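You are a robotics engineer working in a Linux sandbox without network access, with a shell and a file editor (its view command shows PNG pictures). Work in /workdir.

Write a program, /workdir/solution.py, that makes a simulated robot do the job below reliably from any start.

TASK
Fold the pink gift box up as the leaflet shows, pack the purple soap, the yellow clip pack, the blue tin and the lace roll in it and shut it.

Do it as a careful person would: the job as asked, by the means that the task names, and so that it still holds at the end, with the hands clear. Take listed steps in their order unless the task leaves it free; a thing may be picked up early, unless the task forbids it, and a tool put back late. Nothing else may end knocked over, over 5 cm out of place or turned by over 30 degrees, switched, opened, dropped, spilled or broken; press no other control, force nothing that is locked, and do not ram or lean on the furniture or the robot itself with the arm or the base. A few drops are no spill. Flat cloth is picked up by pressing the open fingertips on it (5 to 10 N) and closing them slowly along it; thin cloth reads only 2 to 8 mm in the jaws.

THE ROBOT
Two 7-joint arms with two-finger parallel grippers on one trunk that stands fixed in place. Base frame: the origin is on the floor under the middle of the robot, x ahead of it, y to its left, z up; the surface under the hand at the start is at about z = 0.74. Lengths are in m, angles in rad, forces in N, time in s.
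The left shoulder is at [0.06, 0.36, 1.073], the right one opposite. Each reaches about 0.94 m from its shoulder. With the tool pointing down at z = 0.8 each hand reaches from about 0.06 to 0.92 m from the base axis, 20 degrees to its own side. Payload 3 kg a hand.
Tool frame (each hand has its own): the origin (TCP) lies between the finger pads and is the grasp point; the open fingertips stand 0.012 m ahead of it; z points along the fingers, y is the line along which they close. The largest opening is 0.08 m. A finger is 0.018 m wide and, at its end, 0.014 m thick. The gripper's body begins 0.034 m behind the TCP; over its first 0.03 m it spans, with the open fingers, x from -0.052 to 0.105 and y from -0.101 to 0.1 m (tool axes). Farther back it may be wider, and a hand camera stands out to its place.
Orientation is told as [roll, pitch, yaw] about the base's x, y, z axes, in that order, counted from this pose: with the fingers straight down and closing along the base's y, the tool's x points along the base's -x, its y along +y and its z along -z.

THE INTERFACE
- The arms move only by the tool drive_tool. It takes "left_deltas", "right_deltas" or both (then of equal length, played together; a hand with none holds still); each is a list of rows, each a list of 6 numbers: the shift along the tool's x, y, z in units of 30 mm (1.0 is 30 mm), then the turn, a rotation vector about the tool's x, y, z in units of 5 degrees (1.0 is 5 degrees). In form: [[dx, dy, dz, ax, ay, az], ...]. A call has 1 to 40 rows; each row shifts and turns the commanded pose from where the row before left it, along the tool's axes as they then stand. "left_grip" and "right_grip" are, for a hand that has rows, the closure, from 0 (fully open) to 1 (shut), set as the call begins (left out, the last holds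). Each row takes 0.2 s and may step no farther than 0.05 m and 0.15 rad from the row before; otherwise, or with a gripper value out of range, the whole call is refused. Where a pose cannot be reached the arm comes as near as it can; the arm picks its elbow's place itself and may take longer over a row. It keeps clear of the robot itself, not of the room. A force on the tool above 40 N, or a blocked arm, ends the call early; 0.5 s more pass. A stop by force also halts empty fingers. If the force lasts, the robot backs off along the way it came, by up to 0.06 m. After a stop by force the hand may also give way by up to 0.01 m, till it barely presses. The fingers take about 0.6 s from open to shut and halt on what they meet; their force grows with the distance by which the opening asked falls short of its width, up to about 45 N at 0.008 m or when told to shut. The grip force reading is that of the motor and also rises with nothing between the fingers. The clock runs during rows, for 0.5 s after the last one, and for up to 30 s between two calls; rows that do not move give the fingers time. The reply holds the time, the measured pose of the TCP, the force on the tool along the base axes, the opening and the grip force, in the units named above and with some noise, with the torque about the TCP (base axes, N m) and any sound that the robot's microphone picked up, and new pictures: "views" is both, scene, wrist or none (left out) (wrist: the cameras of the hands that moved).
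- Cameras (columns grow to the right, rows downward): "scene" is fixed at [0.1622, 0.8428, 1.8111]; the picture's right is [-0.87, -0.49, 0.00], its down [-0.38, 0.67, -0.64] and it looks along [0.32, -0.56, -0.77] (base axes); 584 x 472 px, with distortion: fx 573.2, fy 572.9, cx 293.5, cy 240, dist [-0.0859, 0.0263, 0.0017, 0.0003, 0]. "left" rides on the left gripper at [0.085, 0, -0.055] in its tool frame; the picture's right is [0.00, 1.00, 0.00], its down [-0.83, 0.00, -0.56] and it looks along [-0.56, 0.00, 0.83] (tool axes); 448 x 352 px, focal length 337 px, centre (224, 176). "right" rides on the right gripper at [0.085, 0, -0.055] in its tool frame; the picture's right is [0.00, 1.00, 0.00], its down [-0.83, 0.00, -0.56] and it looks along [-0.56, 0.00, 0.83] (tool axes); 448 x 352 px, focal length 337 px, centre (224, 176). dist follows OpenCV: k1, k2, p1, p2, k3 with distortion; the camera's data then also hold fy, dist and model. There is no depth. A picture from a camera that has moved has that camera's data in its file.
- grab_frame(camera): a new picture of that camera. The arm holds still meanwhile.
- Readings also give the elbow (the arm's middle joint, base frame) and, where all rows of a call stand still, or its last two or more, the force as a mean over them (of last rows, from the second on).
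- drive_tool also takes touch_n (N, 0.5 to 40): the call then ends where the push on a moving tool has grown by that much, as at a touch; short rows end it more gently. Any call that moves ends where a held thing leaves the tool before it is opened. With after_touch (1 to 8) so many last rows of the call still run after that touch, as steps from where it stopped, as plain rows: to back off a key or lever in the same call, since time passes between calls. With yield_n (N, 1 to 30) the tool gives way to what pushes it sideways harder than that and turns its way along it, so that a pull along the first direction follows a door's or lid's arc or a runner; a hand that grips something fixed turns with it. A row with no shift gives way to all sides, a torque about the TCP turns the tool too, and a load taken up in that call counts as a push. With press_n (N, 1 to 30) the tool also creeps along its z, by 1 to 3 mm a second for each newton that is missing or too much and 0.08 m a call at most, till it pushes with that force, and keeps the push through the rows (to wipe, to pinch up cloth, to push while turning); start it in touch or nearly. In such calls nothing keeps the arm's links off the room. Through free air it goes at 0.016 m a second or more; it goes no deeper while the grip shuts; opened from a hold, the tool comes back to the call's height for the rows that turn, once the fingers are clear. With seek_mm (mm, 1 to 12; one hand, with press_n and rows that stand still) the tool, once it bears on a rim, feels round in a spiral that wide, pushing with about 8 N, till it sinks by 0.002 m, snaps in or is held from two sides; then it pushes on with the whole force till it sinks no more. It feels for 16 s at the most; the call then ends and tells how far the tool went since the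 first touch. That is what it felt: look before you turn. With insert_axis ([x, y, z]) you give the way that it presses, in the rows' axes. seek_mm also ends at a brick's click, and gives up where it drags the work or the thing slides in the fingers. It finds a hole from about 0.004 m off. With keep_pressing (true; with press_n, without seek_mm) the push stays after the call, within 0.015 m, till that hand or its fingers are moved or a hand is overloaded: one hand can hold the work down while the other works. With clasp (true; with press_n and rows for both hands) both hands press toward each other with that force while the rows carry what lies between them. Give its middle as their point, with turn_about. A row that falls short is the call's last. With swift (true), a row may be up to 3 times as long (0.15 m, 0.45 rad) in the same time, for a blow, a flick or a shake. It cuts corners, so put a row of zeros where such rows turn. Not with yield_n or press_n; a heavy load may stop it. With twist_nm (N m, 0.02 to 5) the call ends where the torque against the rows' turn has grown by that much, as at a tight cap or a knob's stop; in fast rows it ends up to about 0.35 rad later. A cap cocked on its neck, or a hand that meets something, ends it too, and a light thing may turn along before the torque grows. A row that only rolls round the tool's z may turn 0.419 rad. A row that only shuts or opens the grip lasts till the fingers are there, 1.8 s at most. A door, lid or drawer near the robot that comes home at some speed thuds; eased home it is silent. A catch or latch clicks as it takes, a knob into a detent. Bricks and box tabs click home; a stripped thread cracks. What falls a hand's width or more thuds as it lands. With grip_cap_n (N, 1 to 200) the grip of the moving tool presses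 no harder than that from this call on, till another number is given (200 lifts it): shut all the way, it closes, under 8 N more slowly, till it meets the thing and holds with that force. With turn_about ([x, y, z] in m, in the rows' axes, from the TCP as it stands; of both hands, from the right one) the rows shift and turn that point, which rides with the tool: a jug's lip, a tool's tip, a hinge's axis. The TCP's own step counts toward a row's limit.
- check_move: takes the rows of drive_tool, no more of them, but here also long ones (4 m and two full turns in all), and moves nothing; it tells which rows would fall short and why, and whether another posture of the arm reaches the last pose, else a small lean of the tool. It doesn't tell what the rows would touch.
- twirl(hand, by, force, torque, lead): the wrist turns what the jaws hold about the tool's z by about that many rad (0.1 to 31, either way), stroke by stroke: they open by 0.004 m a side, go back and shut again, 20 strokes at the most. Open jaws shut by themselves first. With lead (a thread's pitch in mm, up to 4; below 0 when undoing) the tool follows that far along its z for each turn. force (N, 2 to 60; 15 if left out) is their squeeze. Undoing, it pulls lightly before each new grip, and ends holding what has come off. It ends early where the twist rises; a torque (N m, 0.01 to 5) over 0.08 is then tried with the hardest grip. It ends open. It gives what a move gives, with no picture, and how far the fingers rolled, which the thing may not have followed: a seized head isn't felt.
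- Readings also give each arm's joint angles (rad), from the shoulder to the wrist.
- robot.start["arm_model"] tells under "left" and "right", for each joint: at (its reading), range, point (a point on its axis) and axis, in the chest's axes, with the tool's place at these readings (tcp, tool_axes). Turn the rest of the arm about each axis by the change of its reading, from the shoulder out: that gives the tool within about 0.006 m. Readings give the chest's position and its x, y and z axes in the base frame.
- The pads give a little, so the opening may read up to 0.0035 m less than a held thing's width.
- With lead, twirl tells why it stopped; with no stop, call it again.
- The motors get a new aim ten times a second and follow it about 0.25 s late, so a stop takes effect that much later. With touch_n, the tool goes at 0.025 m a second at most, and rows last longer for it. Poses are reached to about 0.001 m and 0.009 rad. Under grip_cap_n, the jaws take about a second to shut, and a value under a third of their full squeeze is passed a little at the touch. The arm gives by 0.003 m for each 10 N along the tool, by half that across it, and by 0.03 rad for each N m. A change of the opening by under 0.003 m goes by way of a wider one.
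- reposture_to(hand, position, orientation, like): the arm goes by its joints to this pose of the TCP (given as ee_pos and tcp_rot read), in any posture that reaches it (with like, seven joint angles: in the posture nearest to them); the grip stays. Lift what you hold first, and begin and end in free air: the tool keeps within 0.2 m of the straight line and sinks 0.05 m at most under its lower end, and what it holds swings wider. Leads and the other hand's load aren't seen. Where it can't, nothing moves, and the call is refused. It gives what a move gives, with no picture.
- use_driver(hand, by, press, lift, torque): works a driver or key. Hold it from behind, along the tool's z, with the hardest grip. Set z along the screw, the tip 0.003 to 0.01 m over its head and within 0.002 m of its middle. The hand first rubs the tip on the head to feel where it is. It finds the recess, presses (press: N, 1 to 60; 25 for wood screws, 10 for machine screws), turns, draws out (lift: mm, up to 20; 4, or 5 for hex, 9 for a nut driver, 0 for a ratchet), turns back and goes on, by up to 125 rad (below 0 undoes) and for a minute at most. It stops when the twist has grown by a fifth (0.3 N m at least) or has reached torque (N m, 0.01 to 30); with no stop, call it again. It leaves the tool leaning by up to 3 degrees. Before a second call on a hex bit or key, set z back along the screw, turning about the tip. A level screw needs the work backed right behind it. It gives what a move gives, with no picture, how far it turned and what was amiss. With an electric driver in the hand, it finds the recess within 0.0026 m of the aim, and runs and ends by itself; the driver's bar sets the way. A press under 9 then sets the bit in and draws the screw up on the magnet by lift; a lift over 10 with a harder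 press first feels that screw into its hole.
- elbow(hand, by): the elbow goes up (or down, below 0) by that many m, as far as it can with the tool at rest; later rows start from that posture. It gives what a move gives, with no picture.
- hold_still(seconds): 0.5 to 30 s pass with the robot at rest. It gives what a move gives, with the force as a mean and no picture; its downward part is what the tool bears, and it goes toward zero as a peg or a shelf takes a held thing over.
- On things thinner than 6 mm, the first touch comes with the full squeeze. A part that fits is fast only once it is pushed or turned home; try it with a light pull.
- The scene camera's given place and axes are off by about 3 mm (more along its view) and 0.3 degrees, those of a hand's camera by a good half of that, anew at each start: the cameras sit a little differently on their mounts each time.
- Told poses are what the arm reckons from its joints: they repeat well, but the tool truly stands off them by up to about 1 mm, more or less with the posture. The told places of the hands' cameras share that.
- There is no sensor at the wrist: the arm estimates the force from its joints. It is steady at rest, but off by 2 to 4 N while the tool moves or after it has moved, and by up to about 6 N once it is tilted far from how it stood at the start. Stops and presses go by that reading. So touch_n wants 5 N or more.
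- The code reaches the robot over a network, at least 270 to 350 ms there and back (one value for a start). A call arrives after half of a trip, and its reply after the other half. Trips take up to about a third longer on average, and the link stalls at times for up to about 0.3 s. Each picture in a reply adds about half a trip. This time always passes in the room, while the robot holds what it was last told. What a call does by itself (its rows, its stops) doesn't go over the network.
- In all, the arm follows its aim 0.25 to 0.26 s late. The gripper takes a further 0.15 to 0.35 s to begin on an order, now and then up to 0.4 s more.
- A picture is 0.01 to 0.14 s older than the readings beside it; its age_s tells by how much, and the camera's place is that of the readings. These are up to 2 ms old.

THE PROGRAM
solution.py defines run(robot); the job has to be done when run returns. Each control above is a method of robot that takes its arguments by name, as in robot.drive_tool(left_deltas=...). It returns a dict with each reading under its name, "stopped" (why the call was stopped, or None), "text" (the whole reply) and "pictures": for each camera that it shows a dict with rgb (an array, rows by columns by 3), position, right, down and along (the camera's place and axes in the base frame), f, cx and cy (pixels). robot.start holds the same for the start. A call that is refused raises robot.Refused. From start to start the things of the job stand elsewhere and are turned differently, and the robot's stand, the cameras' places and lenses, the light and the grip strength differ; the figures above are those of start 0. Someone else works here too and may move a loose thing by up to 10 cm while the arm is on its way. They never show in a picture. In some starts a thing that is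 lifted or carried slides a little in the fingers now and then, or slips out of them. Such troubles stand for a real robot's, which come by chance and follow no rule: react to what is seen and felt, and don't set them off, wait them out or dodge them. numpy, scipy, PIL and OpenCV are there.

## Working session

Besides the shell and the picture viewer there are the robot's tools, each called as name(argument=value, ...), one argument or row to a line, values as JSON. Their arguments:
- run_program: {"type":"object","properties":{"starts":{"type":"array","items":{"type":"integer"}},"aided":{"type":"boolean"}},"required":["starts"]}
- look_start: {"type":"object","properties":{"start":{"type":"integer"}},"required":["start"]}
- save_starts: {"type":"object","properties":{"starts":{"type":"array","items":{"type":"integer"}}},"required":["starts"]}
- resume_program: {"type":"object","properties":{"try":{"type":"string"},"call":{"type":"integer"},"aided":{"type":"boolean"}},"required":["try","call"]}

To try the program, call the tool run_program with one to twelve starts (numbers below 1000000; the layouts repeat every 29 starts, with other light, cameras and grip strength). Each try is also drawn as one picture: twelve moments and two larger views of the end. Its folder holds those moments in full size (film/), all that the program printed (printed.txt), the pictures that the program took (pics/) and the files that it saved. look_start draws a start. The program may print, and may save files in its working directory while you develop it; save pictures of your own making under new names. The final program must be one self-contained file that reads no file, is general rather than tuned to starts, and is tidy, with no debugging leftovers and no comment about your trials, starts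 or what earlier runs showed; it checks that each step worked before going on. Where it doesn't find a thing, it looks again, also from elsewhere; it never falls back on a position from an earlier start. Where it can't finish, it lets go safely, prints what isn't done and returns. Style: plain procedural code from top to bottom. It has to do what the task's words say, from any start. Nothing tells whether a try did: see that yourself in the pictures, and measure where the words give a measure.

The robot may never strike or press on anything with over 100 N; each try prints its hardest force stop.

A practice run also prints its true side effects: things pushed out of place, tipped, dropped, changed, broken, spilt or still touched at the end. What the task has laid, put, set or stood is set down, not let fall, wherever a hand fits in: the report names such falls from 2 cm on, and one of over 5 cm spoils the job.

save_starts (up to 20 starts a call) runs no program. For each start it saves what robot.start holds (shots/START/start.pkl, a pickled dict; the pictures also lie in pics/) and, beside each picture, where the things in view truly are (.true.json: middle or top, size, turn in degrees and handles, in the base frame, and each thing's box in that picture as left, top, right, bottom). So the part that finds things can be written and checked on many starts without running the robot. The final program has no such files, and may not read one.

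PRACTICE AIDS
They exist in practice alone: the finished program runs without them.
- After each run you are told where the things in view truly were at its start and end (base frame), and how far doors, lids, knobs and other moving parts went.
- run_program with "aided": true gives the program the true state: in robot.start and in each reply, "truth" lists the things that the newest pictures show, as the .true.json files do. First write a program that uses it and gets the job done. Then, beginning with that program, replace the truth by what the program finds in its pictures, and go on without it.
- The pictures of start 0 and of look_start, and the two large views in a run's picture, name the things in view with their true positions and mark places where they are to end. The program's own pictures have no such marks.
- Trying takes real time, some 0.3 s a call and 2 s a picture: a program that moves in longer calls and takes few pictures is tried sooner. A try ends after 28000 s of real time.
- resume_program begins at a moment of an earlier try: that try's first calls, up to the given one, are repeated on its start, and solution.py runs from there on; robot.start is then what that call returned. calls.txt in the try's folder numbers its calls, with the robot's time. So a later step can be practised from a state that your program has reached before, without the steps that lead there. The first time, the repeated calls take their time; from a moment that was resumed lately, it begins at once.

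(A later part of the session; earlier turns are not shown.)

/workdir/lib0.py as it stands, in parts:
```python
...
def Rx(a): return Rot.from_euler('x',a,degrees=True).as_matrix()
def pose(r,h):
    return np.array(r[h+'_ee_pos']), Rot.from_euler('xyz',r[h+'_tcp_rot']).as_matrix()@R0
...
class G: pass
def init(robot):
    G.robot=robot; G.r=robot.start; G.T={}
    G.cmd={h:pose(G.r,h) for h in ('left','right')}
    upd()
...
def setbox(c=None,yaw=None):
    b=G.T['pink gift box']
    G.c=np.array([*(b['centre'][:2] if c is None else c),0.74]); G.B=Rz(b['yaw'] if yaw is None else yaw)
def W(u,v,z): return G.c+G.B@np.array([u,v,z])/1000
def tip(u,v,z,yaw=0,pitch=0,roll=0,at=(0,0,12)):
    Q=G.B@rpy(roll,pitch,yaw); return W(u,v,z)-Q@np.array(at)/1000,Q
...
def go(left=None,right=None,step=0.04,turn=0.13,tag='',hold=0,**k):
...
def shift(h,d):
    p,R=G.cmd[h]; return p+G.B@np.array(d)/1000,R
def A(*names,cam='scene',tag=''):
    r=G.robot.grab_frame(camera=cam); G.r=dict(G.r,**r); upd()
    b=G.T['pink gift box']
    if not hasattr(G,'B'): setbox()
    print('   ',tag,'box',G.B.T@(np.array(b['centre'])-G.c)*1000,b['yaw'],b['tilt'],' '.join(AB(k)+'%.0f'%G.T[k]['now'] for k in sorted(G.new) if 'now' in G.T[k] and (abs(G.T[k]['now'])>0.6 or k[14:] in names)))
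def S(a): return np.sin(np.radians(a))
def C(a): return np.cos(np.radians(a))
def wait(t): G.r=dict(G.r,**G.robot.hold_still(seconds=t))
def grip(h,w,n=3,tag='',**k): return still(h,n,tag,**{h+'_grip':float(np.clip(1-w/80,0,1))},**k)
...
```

View /workdir/runs/042_start2/film.png

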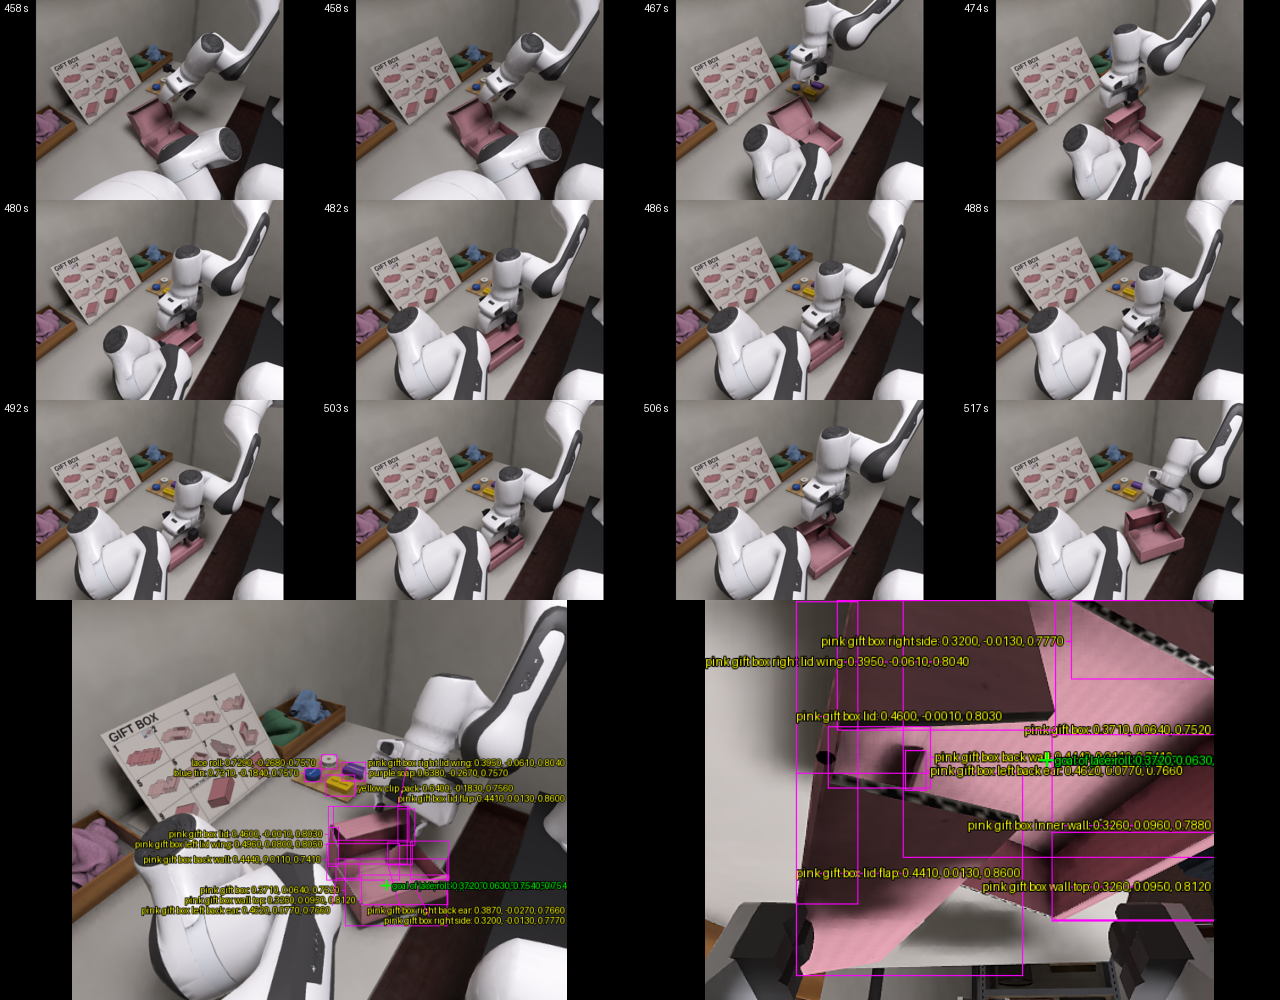

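View /workdir/start0/pics/000_scene.png

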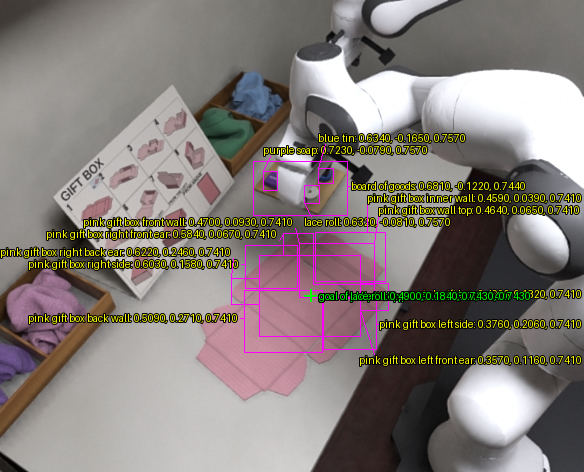

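```bash
cd /workdir; cat > e11.py <<'E'
def run(robot):
    init(robot);A(); setbox()
    K,H='right','left'
    k=lambda v,z: tip(0,v+9,z,270)
    p,R=G.cmd[K]; print(G.B.T@(p-G.c)*1000)
    go(right=k(-33,50),step=0.002,hold=2);A()
    go(right=k(-50,50),step=0.002,hold=2);A()
    for z in (48,46,44,42,40):
        go(right=k(-50,z),step=0.002,hold=3);A()
    for z in (48,54,60,70):
        go(right=k(-50,z),step=0.002,hold=3);A()
E
cat lib0.py e11.py > solution.py; for r in 034 035 036 037 039; do echo == $r; sed -n '/^def flat/,$p;/^def about/,$p' runs/${r}_start2/solution.py | sed -n '/^def run/,$p'; done
```

```text
== 034
def run(robot):
    init(robot);A(); setbox()
    go(left=tip(-200,0,150,0))
    go(right=shift('right',(0,0,2)))
    go(right=shift('right',(0,-110,0)),step=0.01);go(right=shift('right',(0,0,-2)));grip('right',30)
    go(right=shift('right',(0,0,70)));A();setbox()
    go(right=tip(170,100,110,180),left=tip(-170,100,110,0))
    wing(1,'right','left');setbox()
    wing(-1,'left','right');setbox()
== 035
def run(robot):
    init(robot);A(); setbox()
    K,H='left','right'
    h=lambda z: tip(87.5,185-(z-22)*0.466,z,270,25)
    k=lambda x,z: tip(-25,238.4+14+x,z,0)
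    go(left=tip(-120,260,110,0),right=tip(120,160,110,225))
    go(right=h(80),left=k(60,70),right_grip=0.5,left_grip=1)
    go(right=h(22),step=0.02);grip(H,0);A()
    print(clear(h(22),k(-30,12)),clear(h(22),k(40,0)))
    flat(K,238.4,41.6,k,172)
    grip(H,30);go(right=h(80));A()
== 036
def run(robot):
    init(robot);A(); setbox()
    K,H='right','left'
    h=lambda z: tip(0,168,z,90,-25,at=(9,0,12))
    h=lambda z: tip(0,152,z,90,-25,at=(9,0,12))
    k=lambda x,z: tip(45,238.4+9+x,z,270)
    print(clear(h(0),k(-33,9)),clear(h(0),k(40,0)),boxclear(h(0),dict(RS=90,LS=90,RBE=90,LBE=90,RLW=92,LLW=92),60))
    go(left=tip(-150,140,110,45),right=tip(120,260,110,225))
    go(left=h(70),right=k(60,70),right_grip=1,left_grip=0.25)
    go(left=h(8),step=0.02);go(left=h(-3),step=0.004,hold=1);A()
    flat(K,238.4,41.6,k,172)
    go(left=h(80));A()
== 037
def run(robot):
    init(robot);A(); setbox()
    K,H='right','left'
    h=lambda z: tip(0,168,z,90,-25,at=(9,0,12))
    h=lambda z: tip(0,152,z,90,-25,at=(9,0,12))
    k=lambda x,z: tip(45,238.4+9+x,z,270)
    print(clear(h(0),k(-33,9)),clear(h(0),k(40,0)),boxclear(h(0),dict(RS=90,LS=90,RBE=90,LBE=90,RLW=92,LLW=92),60))
    go(left=tip(-150,140,110,45),right=tip(120,260,110,225))
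    go(left=h(70),right=k(60,70),right_grip=1,left_grip=0.25)
    go(left=h(8),step=0.02);go(left=h(-5),step=0.004,hold=1);A()
    flat(K,238.4,41.6,k,172)
    go(left=h(80));A()
== 039
def run(robot):
    init(robot);A(); setbox()
    K,H='right','left'
    h=lambda z: tip(-91.5,-30-(z-28)*0.7,z,90,-35)
    k=lambda z: tip(87.5,187+(z-22)*0.53,z,270,-28)
    print([round(clear(h(28),about(k(22),66.6,1.5,a))) for a in (0,50,70,90)])
    go(left=h(80),right=k(80),right_grip=0.5,left_grip=0.5)
    go(left=h(28),right=k(22),step=0.02);go(left=h(28),right=k(22),left_grip=1,right_grip=1,hold=4);A()
    for a0,a1 in ((0,30),(30,60),(60,90)):
        go(right=[about(k(22),66.6,1.5,a) for a in range(a0+3,a1+1,3)]);A();J()
    wait(5);A()
    go(right=[about(k(22),66.6,1.5,a) for a in range(87,53,-3)]);A()
    go(left=h(28),right=about(k(22),66.6,1.5,54),left_grip=0.6,right_grip=0.6,hold=3);A()
    go(right=about(k(80),66.6,1.5,54),left=h(80));A()
    go(left=tip(-150,-100,150,90),right=tip(200,100,220,270));A()
```

resume_program(
  try="042_start2",
  call=250,
  aided=true,
)

```text
start 2: the program ran to its end; ended at 524 s after 23 calls; force stops 0; side effects: gift box lid is still touched; picture: runs/043_start2/film.png
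truly, at the start (base frame, m): pink gift box middle [0.531, 0.086, 0.741], turned -102.0 degrees; purple soap middle [0.638, -0.267, 0.757], turned 89.0 degrees; pink gift box inside top [0.533, 0.085, 0.743], turned -102.0 degrees; yellow clip pack middle [0.64, -0.183, 0.756], turned 89.0 degrees; blue tin middle [0.731, -0.184, 0.757], turned 89.0 degrees; lace roll middle [0.729, -0.268, 0.757], turned 89.0 degrees; pink gift box left back ear middle [0.644, 0.18, 0.741], turned to 0.0 degrees (shut 90.0, open 0.0); pink gift box left lid wing middle [0.729, 0.151, 0.741], turned to 0.0 degrees (shut 90.0, open 0.0); pink gift box back wall middle [0.62, 0.067, 0.741], turned to -0.0 degrees (shut 90.0, open 0.0); pink gift box left side middle [0.555, 0.199, 0.741], turned to 0.0 degrees (shut 90.0, open 0.0); pink gift box lid middle [0.704, 0.049, 0.741], turned to -0.0 degrees (shut 90.0, open 0.0); board of goods middle [0.682, -0.226, 0.744], turned 89.0 degrees; pink gift box right side middle [0.507, -0.028, 0.741], turned to 0.0 degrees (shut 90.0, open 0.0); pink gift box lid flap middle [0.784, 0.032, 0.741], turned to 0.0 degrees (shut 90.0, open 0.0); pink gift box left front ear middle [0.465, 0.218, 0.741], turned to -0.0 degrees (shut 90.0, open 0.0); pink gift box right back ear middle [0.596, -0.047, 0.741], turned to 0.0 degrees (shut 90.0, open 0.0)
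truly, at the end (base frame, m): pink gift box middle [0.411, 0.142, 0.741], turned -111.0 degrees; purple soap middle [0.638, -0.267, 0.757], turned 89.0 degrees; yellow clip pack middle [0.64, -0.183, 0.756], turned 89.0 degrees; blue tin middle [0.731, -0.184, 0.757], turned 89.0 degrees; lace roll middle [0.729, -0.268, 0.757], turned 89.0 degrees; pink gift box lid middle [0.42, 0.139, 0.802], turned to 83.0 degrees (shut 90.0, open 0.0); pink gift box lid flap middle [0.363, 0.16, 0.793], turned to 99.2 degrees (shut 90.0, open 0.0); pink gift box wall top middle [0.352, 0.164, 0.791], turned to 80.6 degrees (shut 90.0, open 0.0); pink gift box inner wall middle [0.355, 0.163, 0.767], turned to 98.5 degrees (shut 90.0, open 0.0); pink gift box front wall middle [0.349, 0.165, 0.766], turned to 89.5 degrees (shut 90.0, open 0.0); pink gift box right lid wing middle [0.383, 0.06, 0.784], turned to 90.3 degrees (shut 90.0, open 0.0); pink gift box right side middle [0.379, 0.056, 0.766], turned to 89.6 degrees (shut 90.0, open 0.0); pink gift box back wall middle [0.475, 0.118, 0.766], turned to 86.5 degrees (shut 90.0, open 0.0); pink gift box right back ear middle [0.448, 0.059, 0.766], turned to 89.4 degrees (shut 90.0, open 0.0); pink gift box left lid wing middle [0.445, 0.222, 0.784], turned to 90.5 degrees (shut 90.0, open 0.0); pink gift box left side middle [0.444, 0.227, 0.766], turned to 89.9 degrees (shut 90.0, open 0.0)
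truly, parts that move: pink gift box left back ear turns from 90 (shut) to 0 (open) degrees: 0 at the start, 0 to 90 on the way, 90 at the end; pink gift box left lid wing turns from 90 (shut) to 0 (open) degrees: 0 at the start, 0 to 92.4 on the way, 90.5 at the end; pink gift box back wall turns from 90 (shut) to 0 (open) degrees: -0 at the start, -0 to 90.5 on the way, 86.5 at the end; pink gift box left side turns from 90 (shut) to 0 (open) degrees: 0 at the start, 0 to 90.2 on the way, 89.9 at the end; pink gift box lid turns from 90 (shut) to 0 (open) degrees: -0 at the start, -0 to 93.1 on the way, 83 at the end; pink gift box right side turns from 90 (shut) to 0 (open) degrees: 0 at the start, 0 to 89.7 on the way, 89.6 at the end; pink gift box lid flap turns from 90 (shut) to 0 (open) degrees: 0 at the start, 0 to 99.8 on the way, 99.2 at the end; pink gift box left front ear turns from 90 (shut) to 0 (open) degrees: -0 at the start, -0 to -0 on the way, -0 at the end
     box [0. 0. 1.] -107.0 0 BW=90 FW=90 IW=98 LLW=90 LS=90 L=92 LF=99 RBE=90 RLW=90 RS=90 WT=81
[ 18.6 -20.9  60.9]
 t=496.3 | l [-201.   -29.   100.5] F[-2.  -0.6 -2.3] o23.8 | r [ -0.8 -23.8  49.5] F[1.8 0.5 1.7] o0.0
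     box [-18.1  -2.4   1. ] -109.0 0 BW=90 FW=90 LBE=90 LLW=90 LS=90 L=92 LF=99 RBE=90 RLW=90 RS=90 WT=81
 t=499.8 | l [-201.   -29.   100.5] F[-2.5  0.6 -0.9] o23.8 | r [ -0.8 -40.5  49.7] F[ 0.9 -0.   1.3] o0.0
     box [-17.5 -17.9   1. ] -110.0 0 BW=90 FW=90 IW=98 LLW=90 LS=90 L=91 LF=99 RBE=90 RLW=90 RS=90 WT=81
 t=502.1 | l [-201.1  -29.   100.5] F[-1.3 -0.9 -1.8] o23.8 | r [ -0.7 -40.4  47.5] F[0.6 0.5 1.8] o0.0
     box [-17.5 -17.9   1. ] -110.0 0 BW=90 FW=90 IW=98 LLW=90 LS=90 L=92 LF=99 RBE=90 RLW=90 RS=90 WT=81
 t=504.4 | l [-201.1  -29.   100.5] F[-1.4 -0.6 -1.1] o23.8 | r [ -0.9 -40.3  46.6] F[ 1.2 -0.1  4.1] o0.0
     box [-17.5 -17.9   1. ] -110.0 0 BW=90 FW=90 IW=98 LLW=90 LS=90 L=93 LF=99 RBE=90 RLW=90 RS=90 WT=81
 t=506.7 | l [-200.9  -29.1  100.5] F[-1.1  0.9 -1. ] o23.8 | r [ -1.  -40.3  46.5] F[ 2.6 -0.4  8.4] o0.0
     box [-17.5 -17.9   1. ] -110.0 0 BW=90 FW=90 IW=98 LLW=90 LS=90 L=93 LF=99 RBE=90 RLW=90 RS=90 WT=81
 t=509.0 | l [-200.9  -29.1  100.6] F[ 0.1  1.2 -0.5] o23.8 | r [ -1.1 -40.4  46.3] F[ 2.4  0.1 12.2] o0.0
     box [-17.8 -17.    1. ] -110.0 0 BW=90 FW=90 IW=98 LLW=90 LS=90 L=93 LF=100 RBE=90 RLW=90 RS=90 WT=81
 t=511.3 | l [-200.9  -29.1  100.6] F[ 1.1  2.4 -0.9] o23.8 | r [ -1.2 -40.4  46.2] F[ 4.3 -0.6 16.6] o0.0
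     box [-17.8 -17.    1. ] -110.0 0 BW=90 FW=90 IW=98 LLW=90 LS=90 L=93 LF=100 RBE=90 RLW=90 RS=90 WT=81
 t=514.2 | l [-201.1  -29.   100.5] F[ 0.8  0.9 -1.7] o23.8 | r [ -0.4 -41.   46.7] F[-0.6 -0.2  1.9] o0.0
     box [-17.5 -17.9   1. ] -110.0 0 BW=90 FW=90 IW=98 LLW=90 LS=90 L=93 LF=99 RBE=90 RLW=90 RS=90 WT=81
 t=517.0 | l [-201.1  -29.   100.5] F[-0.3  0.6 -2.8] o23.8 | r [ -0.3 -40.7  53.5] F[-0.7 -0.   0.7] o0.0
     box [-17.5 -17.9   1. ] -110.0 0 BW=89 FW=90 IW=98 LLW=90 LS=90 L=90 LF=99 RBE=90 RLW=90 RS=90 WT=81
 t=519.9 | l [-201.1  -29.   100.5] F[-1.1 -0.2 -3.3] o23.8 | r [ -0.8 -41.1  59.4] F[0.3 0.5 0.3] o0.0
     box [-16.9 -19.8   1. ] -111.0 0 BW=89 FW=90 IW=98 LLW=90 LS=90 L=87 LF=99 RBE=90 RLW=90 RS=90 WT=81
 t=523.0 | l [-201.1  -29.   100.5] F[-2.1  1.5 -0.9] o23.8 | r [ -0.9 -41.1  69.5] F[-0.3  0.1  0.3] o0.0
     box [-18.  -23.3   1. ] -111.0 0 BW=86 FW=90 IW=98 LLW=90 LS=90 L=83 LF=99 RBE=89 RLW=90 RS=90 WT=81
```

```bash
cd /workdir
cat > e12.py <<'E'
def flat(K,hinge,Lp,k,amax,t=6):
    go(**{K:k(Lp+12,8)})
    go(**{K:k(Lp+5,-2)},step=0.004,hold=1)
    go(**{K:k(Lp-5,-2.5)},step=0.003,hold=2,tag='preload')
    go(**{K:[k((Lp-5)*C(a),-2+0.92*(Lp-5)*S(a)) for a in range(4,45,4)]},hold=14)
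    go(**{K:[k(Lp+2,0.5*Lp),k(Lp+6,1.5)]},step=0.01)
    r=Lp-9
    go(**{K:[k((Lp-1.5)*C(a),max(1.5,Lp*S(a)-11)) for a in range(15,91,5)]+[k(r*C(a)+1.5*S(a),1.5+r*S(a)-1.5*C(a)) for a in list(range(95,amax,5))+[amax]]})
    wait(t)
    go(**{K:[k(r*C(a)+1.5*S(a),1.5+r*S(a)-1.5*C(a)) for a in range(amax-10,95,-10)]+[k(12,r+2)]+([k(34,r+2)] if amax<140 else [])+[k(34 if amax<140 else 12,70)]});A()
def wing(s,K,H,amax,t):
    ky=180 if s>0 else 0; hy=180-ky
    k=lambda x,z: tip(s*(87.5+9+x),192,z,ky)
    go(**{H:tip(-s*60,192,70,hy),K:k(60,70)},left_grip=1,right_grip=1)
    go(**{H:tip(-s*60,192,8,hy)})
    go(**{H:tip(-s*60,192,-4,hy)},step=0.004,hold=1)
    flat(K,87.5,40.5,k,amax,t)
    go(**{H:tip(-s*60,192,70,hy)})
def about(t,v,z,a):
    c=W(0,v,z); R=G.B@Rx(a)@G.B.T
    return c+R@(t[0]-c),R@t[1]
def flap(amax,t):
    h=lambda z: tip(0,152,z,90,-25,at=(9,0,12))
    k=lambda x,z: tip(45,238.4+9+x,z,270)
    go(left=tip(-150,140,110,45),right=tip(120,260,110,225))
    go(left=h(70),right=k(60,70),right_grip=1,left_grip=0.25)
    go(left=h(8),step=0.02);go(left=h(-5),step=0.004,hold=1)
    flat('right',238.4,41.6,k,amax,t)
    go(left=h(80));A();setbox()
def back(drag):
    h=lambda z: tip(-91.5,-30-(z-28)*0.7,z,90,-35)
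    k=lambda z,du=0: tip(87.5+du,187+(z-22)*0.53,z,270,-28)
    go(left=h(80),right=k(80,12),right_grip=0.25,left_grip=0.5)
    go(left=h(28),right=k(22,12),step=0.02);go(left=h(28),right=k(22),left_grip=1,right_grip=1,hold=4);A()
    go(right=[about(k(22),66.6,1.5,a) for a in range(3,91,3)])
    wait(7);A()
    go(right=[about(k(22),66.6,1.5,a) for a in range(87,47,-3)])
    go(right=about(k(22,12),66.6,1.5,48),right_grip=0.25,hold=3)
    go(right=about(k(80,12),66.6,1.5,48));go(right=tip(200,100,220,270))
    go(left=shift('left',(0,0,1)));go(left=shift('left',(0,drag,0)),step=0.01);go(left=shift('left',(0,0,-1)));grip('left',30)
    go(left=shift('left',(0,-30,60)));A();setbox()
def run(robot):
    init(robot);A(); setbox()
    go(left=tip(-200,0,150,0))
    go(right=shift('right',(0,0,2)))
    go(right=shift('right',(0,-110,0)),step=0.01);go(right=shift('right',(0,0,-2)));grip('right',30)
    go(right=shift('right',(0,0,70)));A();setbox()
    go(right=tip(170,100,110,180),left=tip(-170,100,110,0))
    wing(1,'right','left',95,1);setbox()
    wing(-1,'left','right',95,1);setbox()
    flap(170,6)
    back(100)
E
cat lib0.py e12.py > solution.py
```

```text
(no output)
```

resume_program(
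  try="033_start2",
  call=144,
  aided=true,
)

```text
start 2: the program ran to its end; ended at 319 s after 15 calls; force stops 1, the hardest at 40 N; side effects: gift box lid is still touched; picture: runs/044_start2/film.png
truly, at the start (base frame, m): pink gift box middle [0.531, 0.086, 0.741], turned -102.0 degrees; purple soap middle [0.638, -0.267, 0.757], turned 89.0 degrees; pink gift box inside top [0.533, 0.085, 0.743], turned -102.0 degrees; yellow clip pack middle [0.64, -0.183, 0.756], turned 89.0 degrees; blue tin middle [0.731, -0.184, 0.757], turned 89.0 degrees; lace roll middle [0.729, -0.268, 0.757], turned 89.0 degrees; pink gift box left back ear middle [0.644, 0.18, 0.741], turned to 0.0 degrees (shut 90.0, open 0.0); pink gift box left lid wing middle [0.729, 0.151, 0.741], turned to 0.0 degrees (shut 90.0, open 0.0); pink gift box back wall middle [0.62, 0.067, 0.741], turned to -0.0 degrees (shut 90.0, open 0.0); pink gift box left side middle [0.555, 0.199, 0.741], turned to 0.0 degrees (shut 90.0, open 0.0); pink gift box lid middle [0.704, 0.049, 0.741], turned to -0.0 degrees (shut 90.0, open 0.0); board of goods middle [0.682, -0.226, 0.744], turned 89.0 degrees; pink gift box right side middle [0.507, -0.028, 0.741], turned to 0.0 degrees (shut 90.0, open 0.0); pink gift box lid flap middle [0.784, 0.032, 0.741], turned to 0.0 degrees (shut 90.0, open 0.0); pink gift box left front ear middle [0.465, 0.218, 0.741], turned to -0.0 degrees (shut 90.0, open 0.0); pink gift box right back ear middle [0.596, -0.047, 0.741], turned to 0.0 degrees (shut 90.0, open 0.0)
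truly, at the end (base frame, m): pink gift box middle [0.431, 0.119, 0.742], turned -103.0 degrees; pink gift box inside top [0.432, 0.118, 0.743], turned -103.0 degrees; pink gift box right lid wing middle [0.582, -0.025, 0.742], turned to 0.5 degrees (shut 90.0, open 0.0); pink gift box left lid wing middle [0.63, 0.179, 0.742], turned to 0.4 degrees (shut 90.0, open 0.0); pink gift box lid middle [0.603, 0.078, 0.741], turned to 0.0 degrees (shut 90.0, open 0.0); pink gift box lid flap middle [0.683, 0.059, 0.742], turned to 0.1 degrees (shut 90.0, open 0.0); pink gift box back wall middle [0.52, 0.098, 0.742], turned to -0.0 degrees (shut 90.0, open 0.0); pink gift box left back ear middle [0.508, 0.167, 0.767], turned to 88.9 degrees (shut 90.0, open 0.0); pink gift box right back ear middle [0.478, 0.042, 0.766], turned to 88.7 degrees (shut 90.0, open 0.0); board of goods middle [0.682, -0.226, 0.744], turned 89.0 degrees; pink gift box left side middle [0.452, 0.208, 0.766], turned to 88.7 degrees (shut 90.0, open 0.0); pink gift box right side middle [0.41, 0.03, 0.766], turned to 89.9 degrees (shut 90.0, open 0.0); pink gift box left front ear middle [0.384, 0.195, 0.767], turned to 89.6 degrees (shut 90.0, open 0.0); pink gift box inner wall middle [0.373, 0.133, 0.768], turned to 98.6 degrees (shut 90.0, open 0.0); pink gift box wall top middle [0.369, 0.134, 0.791], turned to 80.5 degrees (shut 90.0, open 0.0); pink gift box front wall middle [0.366, 0.134, 0.766], turned to 89.5 degrees (shut 90.0, open 0.0)
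truly, parts that move: pink gift box left back ear turns from 90 (shut) to 0 (open) degrees: 0 at the start, 0 to 88.9 on the way, 88.9 at the end; pink gift box left lid wing turns from 90 (shut) to 0 (open) degrees: 0 at the start, 0 to 0.4 on the way, 0.4 at the end; pink gift box back wall turns from 90 (shut) to 0 (open) degrees: -0 at the start, -0.5 to -0 on the way, -0 at the end; pink gift box left side turns from 90 (shut) to 0 (open) degrees: 0 at the start, 0 to 88.7 on the way, 88.7 at the end; pink gift box lid turns from 90 (shut) to 0 (open) degrees: -0 at the start, -0 to 0.1 on the way, 0 at the end; pink gift box right side turns from 90 (shut) to 0 (open) degrees: 0 at the start, 0 to 90 on the way, 89.9 at the end; pink gift box lid flap turns from 90 (shut) to 0 (open) degrees: 0 at the start, 0 to 0.1 on the way, 0.1 at the end; pink gift box left front ear turns from 90 (shut) to 0 (open) degrees: -0 at the start, -0 to 89.6 on the way, 89.6 at the end
     box [0. 0. 2.] -103.0 0 FW=90 IW=99 LBE=89 LFE=90 LS=89 RBE=89 RS=90 WT=80
 t=297.7 | l [-200.3   -0.3  150.4] F[ 0.2  0.  -2.8] o30.1 | r [93.3 28.9 29.8] F[1.1 0.2 0. ] o2.6
 t=298.7 | l [-200.3   -0.   150.7] F[ 1.2  1.6 -2.5] o30.1 | r [93.5 28.8 31.5] F[ 0.4 -0.4 -0.7] o2.6
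 t=301.7 | l [-200.3   -0.   150.7] F[-0.3  1.8 -1.9] o30.1 | r [ 94.  -81.6  31.9] F[-0.4 -0.1 -0.4] o2.6
 t=302.8 | l [-200.3   -0.   150.7] F[-0.6  1.1 -1.8] o30.1 | r [ 94.2 -81.4  30.2] F[-0.6  0.2  0.4] o2.6
 t=304.6 | l [-200.4   -0.1  150.7] F[-0.   0.5 -0.8] o30.1 | r [ 94.3 -81.4  30.1] F[-0.3  0.5  0.9] o29.6
 t=306.0 | l [-200.1   -0.2  150.8] F[-1.   1.5 -0.6] o30.1 | r [ 93.8 -81.3 100.4] F[-0.2 -0.6  0.8] o29.6
     box [   1.9 -110.4    2. ] -103.0 0 FW=90 IW=99 LBE=89 LFE=90 LS=89 RBE=89 RS=90 WT=80
 t=310.0 | l [-169.6   99.7  110.1] F[-3.4  2.4 -1.7] o30.1 | r [171.3 100.  110.1] F[-0.3 -0.9  0.7] o29.6
 t=311.6 | l [-59.6 192.   69.6] F[-0.5 -0.9 -1.3] o0.0 | r [156.5 191.5  70.3] F[-1.1 -1.  -0.3] o0.0
 t=313.0 | l [-59.8 192.1   7.8] F[-0.3 -0.1 -1.1] o0.0 | r [157.2 191.8  70. ] F[-0.1 -0.4 -0.2] o0.0
 t=314.9 | l [-59.6 193.4   3.1] F[-0.7 -3.1 10.6] o0.0 | r [157.3 191.4  70.2] F[ 0.3 -0.7 -0.5] o0.0
 t=316.1 | l [-59.6 193.4   3.1] F[ 0.9 -4.1 11.5] o0.0 | r [150.  191.8   8.9] F[ 0.1 -0.8  0.5] o0.0
 t=317.9 | l [-59.6 193.4   3.1] F[-2.2 -2.1 10.5] o0.0 | r [143.2 191.4  -0.2] F[ 3.6 -0.7  4.1] o0.0
preload t=319.1 | l [-59.6 193.4   3.3] F[ 0.6 -0.9 -2.6] o0.0 | r [141.7 192.5  -0.1] F[ 1.  -0.7  1.8] o14.2 STOP stopped in row 2 (right hand): the force on the tool passed its limit at 40 N (the readings are from after the stop); the commanded pose is now the measured one
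```

```bash
cd /workdir; ls runs/044_start2/film; python3 -c "
from PIL import Image
import glob
f=sorted(glob.glob('runs/044_start2/film/*.png'))[-3:]
ims=[Image.open(x).crop((150,80,450,380)).resize((450,450)) for x in f]
m=Image.new('RGB',(1350,450))
for i,x in enumerate(ims): m.paste(x,(450*i,0))
m.save('tmp/m1.png')"; grep -n "preload" -B3 -A2 runs/034_start2/printed.txt runs/037_start2/printed.txt | cut -c1-200
```

```text
00_295s.png
01_295s.png
02_295s.png
03_295s.png
04_295s.png
05_296s.png
06_296s.png
07_306s.png
08_306s.png
09_306s.png
10_319s.png
11_319s.png
runs/034_start2/printed.txt-12- t=314.8 | l [-65.8 193.8   3.1] F[-1.6 -2.6 10.6] o0.0 | r [157.4 191.8  70.4] F[ 0.5 -1.1 -0.5] o0.0
runs/034_start2/printed.txt-13- t=316.1 | l [-65.8 193.9   3.1] F[-0.4 -3.3 11.2] o0.0 | r [150.1 191.7   8.8] F[ 0.2 -0.9  0.4] o0.0
runs/034_start2/printed.txt-14- t=317.7 | l [-65.8 193.9   3.1] F[-1.9 -2.5 10.7] o0.0 | r [143.7 191.9   0.6] F[0.7 0.6 0.1] o0.0
runs/034_start2/printed.txt:15:preload t=319.7 | l [-67.  194.2   3.1] F[-2.7 -3.2 10.1] o0.0 | r [137.9 192.5   0.2] F[9.3 0.5 1.1] o0.0
runs/034_start2/printed.txt-16- t=324.3 | l [-68.9 194.9   3.1] F[-6.5 -0.9 11.5] o0.0 | r [129.2 193.5  23.3] F[11.6  0.7  2.7] o0.0
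runs/034_start2/printed.txt-17-     box [-2.6  2.5  2. ] -103.0 0 FW=90 IW=99 LBE=89 LFE=90 LS=89 RBE=89 RLW=32 RS=90 WT=80
--
runs/034_start2/printed.txt-27- t=350.1 | l [-156.7  192.1   70.3] F[-1.5 -0.7 -3.1] o0.0 | r [ 65.7 192.7   2.3] F[ 2.6 -2.6 12.7] o0.0
runs/034_start2/printed.txt-28- t=351.3 | l [-148.7  192.3    8.9] F[ 1.   2.1 -1.1] o0.0 | r [ 65.6 192.7   2.3] F[ 1.8 -2.4 12.1] o0.0
runs/034_start2/printed.txt-29- t=353.0 | l [-143.4  192.5    0.6] F[ 1.  -2.3  0.5] o0.0 | r [ 65.6 192.7   2.3] F[ 2.2 -2.3 12.7] o0.0
runs/034_start2/printed.txt:30:preload t=355.1 | l [-135.6  192.     0.4] F[-3.6 -0.7  1.1] o0.0 | r [ 65.6 192.8   2.3] F[ 2.3 -2.2 12.7] o0.0
runs/034_start2/printed.txt-31- t=359.6 | l [-122.9  192.1   22.6] F[-1.2 -0.1 -3.3] o0.0 | r [ 66.3 193.    2.2] F[ 4.  -1.1 13.4] o0.0
runs/034_start2/printed.txt-32-     box [1.  0.2 2. ] -103.0 0 FW=90 IW=99 LBE=89 LFE=90 LLW=5 LS=89 RBE=89 RS=90 WT=80
--
runs/037_start2/printed.txt-7-     box [0. 0. 1.] -103.0 0 IW=98 LBE=89 LLW=92 LS=89 RBE=89 RLW=92 RS=90
runs/037_start2/printed.txt-8- t=391.3 | l [ -1.1 159.8   6.7] F[-3.4 -1.5 17. ] o59.8 | r [ 44.1 301.    9.6] F[ 0.2 -0.3  1.6] o0.0
runs/037_start2/printed.txt-9- t=393.1 | l [ -1.1 159.8   6.7] F[-3.2 -1.8 16.5] o59.8 | r [ 44.7 293.7  -0.5] F[-0.8  0.4  0.9] o0.0
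runs/037_start2/printed.txt:10:preload t=395.2 | l [ -1.  159.    6.5] F[-3.5 -4.9 17.5] o59.8 | r [ 45.6 287.6  -0.6] F[0.9 9.6 1. ] o0.0
runs/037_start2/printed.txt-11- t=400.9 | l [ -0.8 158.7   6.5] F[-4.  -5.7 15.8] o59.8 | r [ 45.9 278.7  25.4] F[1.  9.3 4.3] o0.0
runs/037_start2/printed.txt-12-     box [-1.  -0.2  2. ] -104.0 0 FW=90 IW=98 LBE=89 LLW=92 LS=89 LF=36 RBE=89 RLW=92 RS=90 WT=80
```

View /workdir/tmp/m1.png

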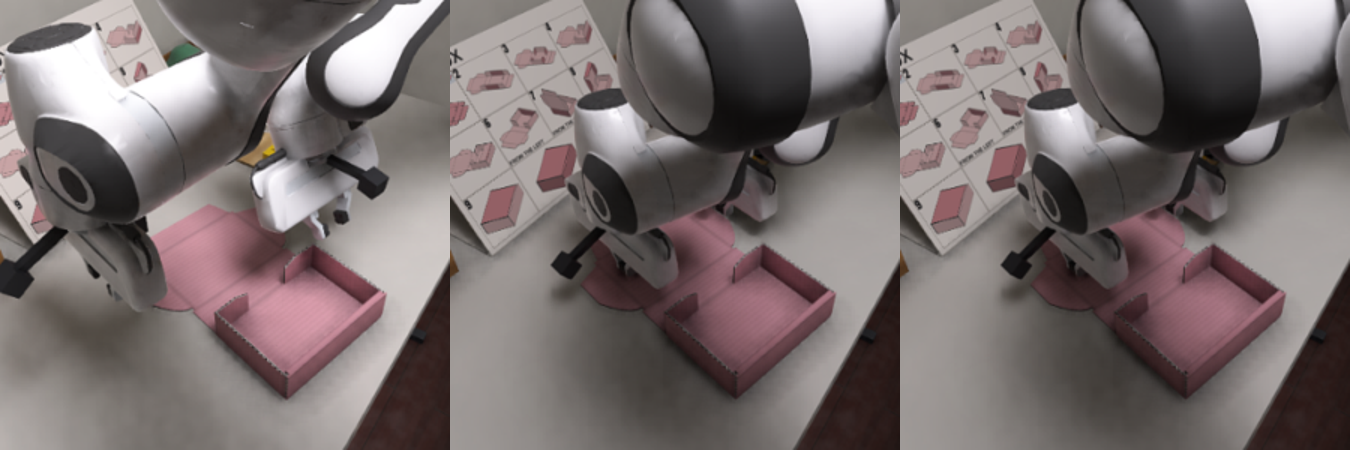

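```bash
cd /workdir; sed -i "s/K:k(60,70)},left_grip=1,right_grip=1)/K:k(60,70)},left_grip=0.95,right_grip=0.95)/; s/right=k(60,70),right_grip=1,left_grip=0.25/right=k(60,70),right_grip=0.95,left_grip=0.25/" e12.py; cat >> lib0.py <<'E'
_show=show
def show(tag=''):
    if getattr(G,'quiet',0) and not tag and not G.r['stopped'] and 'heard' not in G.r['text']: return
    _show(tag)
E
sed -i "s/init(robot);A(); setbox()/init(robot);A(); setbox();G.quiet=1/" e12.py; cat lib0.py e12.py > solution.py
```

```text
(no output)
```

resume_program(
  try="033_start2",
  call=144,
  aided=true,
)

```text
start 2: the program ran to its end; ended at 320 s after 15 calls; force stops 1, the hardest at 40 N; side effects: gift box lid is still touched; picture: runs/045_start2/film.png
truly, at the start (base frame, m): pink gift box middle [0.531, 0.086, 0.741], turned -102.0 degrees; purple soap middle [0.638, -0.267, 0.757], turned 89.0 degrees; pink gift box inside top [0.533, 0.085, 0.743], turned -102.0 degrees; yellow clip pack middle [0.64, -0.183, 0.756], turned 89.0 degrees; blue tin middle [0.731, -0.184, 0.757], turned 89.0 degrees; lace roll middle [0.729, -0.268, 0.757], turned 89.0 degrees; pink gift box left back ear middle [0.644, 0.18, 0.741], turned to 0.0 degrees (shut 90.0, open 0.0); pink gift box left lid wing middle [0.729, 0.151, 0.741], turned to 0.0 degrees (shut 90.0, open 0.0); pink gift box back wall middle [0.62, 0.067, 0.741], turned to -0.0 degrees (shut 90.0, open 0.0); pink gift box left side middle [0.555, 0.199, 0.741], turned to 0.0 degrees (shut 90.0, open 0.0); pink gift box lid middle [0.704, 0.049, 0.741], turned to -0.0 degrees (shut 90.0, open 0.0); board of goods middle [0.682, -0.226, 0.744], turned 89.0 degrees; pink gift box right side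 middle [0.507, -0.028, 0.741], turned to 0.0 degrees (shut 90.0, open 0.0); pink gift box lid flap middle [0.784, 0.032, 0.741], turned to 0.0 degrees (shut 90.0, open 0.0); pink gift box left front ear middle [0.465, 0.218, 0.741], turned to -0.0 degrees (shut 90.0, open 0.0); pink gift box right back ear middle [0.596, -0.047, 0.741], turned to 0.0 degrees (shut 90.0, open 0.0)
truly, at the end (base frame, m): pink gift box middle [0.431, 0.119, 0.742], turned -103.0 degrees; pink gift box inside top [0.432, 0.118, 0.743], turned -103.0 degrees; pink gift box right lid wing middle [0.582, -0.025, 0.742], turned to 0.4 degrees (shut 90.0, open 0.0); pink gift box left lid wing middle [0.63, 0.18, 0.742], turned to 0.4 degrees (shut 90.0, open 0.0); pink gift box lid middle [0.603, 0.078, 0.741], turned to 0.0 degrees (shut 90.0, open 0.0); pink gift box lid flap middle [0.682, 0.059, 0.742], turned to 0.1 degrees (shut 90.0, open 0.0); pink gift box back wall middle [0.52, 0.098, 0.742], turned to -0.0 degrees (shut 90.0, open 0.0); pink gift box left back ear middle [0.508, 0.167, 0.767], turned to 88.9 degrees (shut 90.0, open 0.0); pink gift box right back ear middle [0.478, 0.042, 0.766], turned to 88.7 degrees (shut 90.0, open 0.0); board of goods middle [0.682, -0.226, 0.744], turned 89.0 degrees; pink gift box left side middle [0.452, 0.208, 0.766], turned to 88.7 degrees (shut 90.0, open 0.0); pink gift box right side middle [0.41, 0.03, 0.766], turned to 89.9 degrees (shut 90.0, open 0.0); pink gift box left front ear middle [0.384, 0.195, 0.767], turned to 89.6 degrees (shut 90.0, open 0.0); pink gift box inner wall middle [0.373, 0.133, 0.768], turned to 98.6 degrees (shut 90.0, open 0.0); pink gift box wall top middle [0.369, 0.134, 0.791], turned to 80.5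 degrees (shut 90.0, open 0.0); pink gift box front wall middle [0.366, 0.134, 0.766], turned to 89.5 degrees (shut 90.0, open 0.0)
truly, parts that move: pink gift box left back ear turns from 90 (shut) to 0 (open) degrees: 0 at the start, 0 to 88.9 on the way, 88.9 at the end; pink gift box left lid wing turns from 90 (shut) to 0 (open) degrees: 0 at the start, 0 to 0.4 on the way, 0.4 at the end; pink gift box back wall turns from 90 (shut) to 0 (open) degrees: -0 at the start, -0.5 to -0 on the way, -0 at the end; pink gift box left side turns from 90 (shut) to 0 (open) degrees: 0 at the start, 0 to 88.7 on the way, 88.7 at the end; pink gift box lid turns from 90 (shut) to 0 (open) degrees: -0 at the start, -0 to 0.1 on the way, 0 at the end; pink gift box right side turns from 90 (shut) to 0 (open) degrees: 0 at the start, 0 to 90 on the way, 89.9 at the end; pink gift box lid flap turns from 90 (shut) to 0 (open) degrees: 0 at the start, 0 to 0.1 on the way, 0.1 at the end; pink gift box left front ear turns from 90 (shut) to 0 (open) degrees: -0 at the start, -0 to 89.6 on the way, 89.6 at the end
     box [0. 0. 2.] -103.0 0 FW=90 IW=99 LBE=89 LFE=90 LS=89 RBE=89 RS=90 WT=80
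     box [   1.9 -110.4    2. ] -103.0 0 FW=90 IW=99 LBE=89 LFE=90 LS=89 RBE=89 RS=90 WT=80
preload t=319.9 | l [-60.6 193.6   3.4] F[ 0.8  1.7 -1.6] o4.3 | r [140.3 192.8  -0.4] F[-1.3 -0.   0. ] o3.4 STOP stopped in row 3 (right hand): the force on the tool passed its limit at 40 N (the readings are from after the stop); the commanded pose is now the measured one
```

```bash
cd /workdir; tail -6 runs/045_start2/calls.txt; cat > e13.py <<'E'
def run(robot):
    init(robot);A(); setbox()
    k=lambda x,z,v=192: tip(87.5+9+x,v,z,180)
    for z in (1,0,-1,-2):
        go(right=k(45.5,z),step=0.004,hold=2)
    for x in (44,42.5,41,39.5,38,36.5,35):
        go(right=k(x,-2.2),step=0.004,hold=2); print('      ',G.r['right_ft_torque'],G.r['right_mean force'] if 'right_mean force' in G.r else '')
    A(cam='right')
E
cat lib0.py e13.py > solution.py
```

```text
154 312.3 s drive_tool
155 313.7 s drive_tool
156 315.5 s drive_tool
157 316.7 s drive_tool
158 318.5 s drive_tool
159 319.9 s drive_tool
```

resume_program(
  try="045_start2",
  call=157,
  aided=true,
)

```text
start 2: the program ran to its end; ended at 334 s after 13 calls; force stops 0; side effects: gift box lid is still touched; gift box right dust is still touched; picture: runs/046_start2/film.png
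truly, at the start (base frame, m): pink gift box middle [0.531, 0.086, 0.741], turned -102.0 degrees; purple soap middle [0.638, -0.267, 0.757], turned 89.0 degrees; pink gift box inside top [0.533, 0.085, 0.743], turned -102.0 degrees; yellow clip pack middle [0.64, -0.183, 0.756], turned 89.0 degrees; blue tin middle [0.731, -0.184, 0.757], turned 89.0 degrees; lace roll middle [0.729, -0.268, 0.757], turned 89.0 degrees; pink gift box left back ear middle [0.644, 0.18, 0.741], turned to 0.0 degrees (shut 90.0, open 0.0); pink gift box left lid wing middle [0.729, 0.151, 0.741], turned to 0.0 degrees (shut 90.0, open 0.0); pink gift box back wall middle [0.62, 0.067, 0.741], turned to -0.0 degrees (shut 90.0, open 0.0); pink gift box left side middle [0.555, 0.199, 0.741], turned to 0.0 degrees (shut 90.0, open 0.0); pink gift box lid middle [0.704, 0.049, 0.741], turned to -0.0 degrees (shut 90.0, open 0.0); board of goods middle [0.682, -0.226, 0.744], turned 89.0 degrees; pink gift box right side middle [0.507, -0.028, 0.741], turned to 0.0 degrees (shut 90.0, open 0.0); pink gift box lid flap middle [0.784, 0.032, 0.741], turned to 0.0 degrees (shut 90.0, open 0.0); pink gift box left front ear middle [0.465, 0.218, 0.741], turned to -0.0 degrees (shut 90.0, open 0.0); pink gift box right back ear middle [0.596, -0.047, 0.741], turned to 0.0 degrees (shut 90.0, open 0.0)
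truly, at the end (base frame, m): pink gift box middle [0.432, 0.12, 0.742], turned -103.0 degrees; pink gift box inside top [0.433, 0.12, 0.743], turned -103.0 degrees; pink gift box right lid wing middle [0.583, -0.024, 0.742], turned to 0.4 degrees (shut 90.0, open 0.0); pink gift box left lid wing middle [0.631, 0.181, 0.742], turned to 0.4 degrees (shut 90.0, open 0.0); pink gift box lid middle [0.604, 0.079, 0.741], turned to 0.0 degrees (shut 90.0, open 0.0); pink gift box lid flap middle [0.684, 0.06, 0.741], turned to 0.1 degrees (shut 90.0, open 0.0); pink gift box back wall middle [0.521, 0.099, 0.741], turned to -0.0 degrees (shut 90.0, open 0.0); pink gift box left back ear middle [0.509, 0.168, 0.767], turned to 88.9 degrees (shut 90.0, open 0.0); pink gift box right back ear middle [0.479, 0.043, 0.766], turned to 88.7 degrees (shut 90.0, open 0.0); board of goods middle [0.682, -0.226, 0.744], turned 89.0 degrees; pink gift box left side middle [0.453, 0.21, 0.766], turned to 88.7 degrees (shut 90.0, open 0.0); pink gift box right side middle [0.411, 0.031, 0.766], turned to 89.9 degrees (shut 90.0, open 0.0); pink gift box left front ear middle [0.385, 0.196, 0.767], turned to 89.6 degrees (shut 90.0, open 0.0); pink gift box inner wall middle [0.374, 0.134, 0.768], turned to 98.6 degrees (shut 90.0, open 0.0); pink gift box wall top middle [0.37, 0.135, 0.791], turned to 80.5 degrees (shut 90.0, open 0.0); pink gift box front wall middle [0.367, 0.136, 0.766], turned to 89.5 degrees (shut 90.0, open 0.0)
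truly, parts that move: pink gift box left back ear turns from 90 (shut) to 0 (open) degrees: 0 at the start, 0 to 88.9 on the way, 88.9 at the end; pink gift box left lid wing turns from 90 (shut) to 0 (open) degrees: 0 at the start, 0 to 0.4 on the way, 0.4 at the end; pink gift box back wall turns from 90 (shut) to 0 (open) degrees: -0 at the start, -0.5 to -0 on the way, -0 at the end; pink gift box left side turns from 90 (shut) to 0 (open) degrees: 0 at the start, 0 to 88.7 on the way, 88.7 at the end; pink gift box lid turns from 90 (shut) to 0 (open) degrees: -0 at the start, -0 to 0.1 on the way, 0 at the end; pink gift box right side turns from 90 (shut) to 0 (open) degrees: 0 at the start, 0 to 90 on the way, 89.9 at the end; pink gift box lid flap turns from 90 (shut) to 0 (open) degrees: 0 at the start, 0 to 0.1 on the way, 0.1 at the end; pink gift box left front ear turns from 90 (shut) to 0 (open) degrees: -0 at the start, -0 to 89.6 on the way, 89.6 at the end
     box [0. 0. 2.] -103.0 0 FW=90 IW=99 LBE=89 LFE=90 LS=89 RBE=89 RS=90 WT=80
 t=319.0 | l [-60.  192.2   3.1] F[-0.7 -1.7 12.9] o4.3 | r [142.  191.4   0.7] F[ 0.7 -0.   0.6] o3.4
 t=320.4 | l [-60.  192.2   3.1] F[-0.8 -1.7 12.4] o4.3 | r [142.9 191.9  -0.1] F[ 0.3 -0.   0.6] o3.4
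 t=321.8 | l [-60.  192.2   3.1] F[-0.5 -1.9 12.1] o4.3 | r [142.8 191.8  -0.4] F[-0.1  1.1  2. ] o3.2
 t=323.2 | l [-60.  192.2   3.1] F[-0.6 -1.5 12.1] o4.3 | r [142.8 191.8  -0.4] F[0.6 0.5 4.9] o3.4
 t=324.6 | l [-60.1 192.3   3.1] F[-1.2 -2.  11.7] o4.3 | r [142.8 191.9  -0.4] F[ 4.  -0.4  5.8] o3.4
       [0.03, -0.16, 0.14] [-1.27, -3.73, 5.78]
 t=326.0 | l [-60.1 192.3   3.1] F[-0.9 -1.9 11.5] o4.3 | r [141.  192.7  -0.3] F[ 5.2 -0.7  5.5] o3.4
       [-0.03, -0.24, 0.14] [-1.82, -4.93, 5.51]
 t=327.4 | l [-60.1 192.3   3.1] F[-1.2 -1.9 11.1] o4.3 | r [139.5 192.6  -0.4] F[ 4.8 -0.4  5.6] o3.4
       [-0.01, -0.16, 0.07] [-1.47, -4.59, 5.61]
 t=328.9 | l [-60.1 192.3   3.1] F[-1.5 -1.7 10.1] o4.3 | r [139.5 192.6  -0.3] F[ 8.9 -2.   6.7] o3.4
       [-0.01, -0.18, 0.05] [-3.89, -8.26, 6.77]
 t=330.4 | l [-60.4 192.4   3.1] F[-1.9 -1.8  9.9] o4.3 | r [139.  192.8  -0.3] F[11.4 -2.4  7.4] o3.4
       [-0.14, -0.21, -0.01] [-4.98, -10.63, 7.39]
 t=331.8 | l [-61.2 192.8   3. ] F[-3.9 -1.1 10.6] o4.3 | r [138.1 192.8  -0.3] F[12.9 -1.1  8.4] o3.4
       [-0.13, -0.12, 0.01] [-4.58, -12.45, 8.49]
 t=333.2 | l [-61.6 192.9   3. ] F[-4.9 -1.3 10.5] o4.3 | r [137.7 192.9  -0.3] F[15.7 -2.1  9.1] o3.4
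       [-0.17, -0.15, 0.01] [-5.47, -14.72, 9.09]
     box [-1.2  0.7  2. ] -103.0 0 FW=90 IW=99 LBE=89 LFE=90 LS=89 RBE=89 RS=90 WT=80
```

```bash
cd /workdir; python3 - <<'E'
s=open('e12.py').read()
a=s.index("    go(**{K:k(Lp+5,-2)}"); b=s.index("    r=Lp-9")
s=s[:a]+'''    go(**{K:k(Lp+6,-2.5)},step=0.004,hold=1)
    p,R=pose(G.r,K); z0=(p+R[:,2]*0.012-G.c)[2]*1000+0.4
    go(**{K:[k(Lp+6,z0),k(Lp-4,z0)]},step=0.002,hold=2,tag='preload')
    go(**{K:[k((Lp-4)*C(a),z0+0.87*(Lp-4)*S(a)) for a in range(4,45,4)]},hold=14);A()
    go(**{K:[k(Lp+2,0.5*Lp),k(Lp+6,1.5)]},step=0.01)
'''+s[b:]
a=s.index("    go(left=tip(-200,0,150,0))"); b=s.index("    wing(1,")
s=s[:a]+s[b:]
open('e12.py','w').write(s)
E
cat lib0.py e12.py > solution.py
```

```text
(no output)
```

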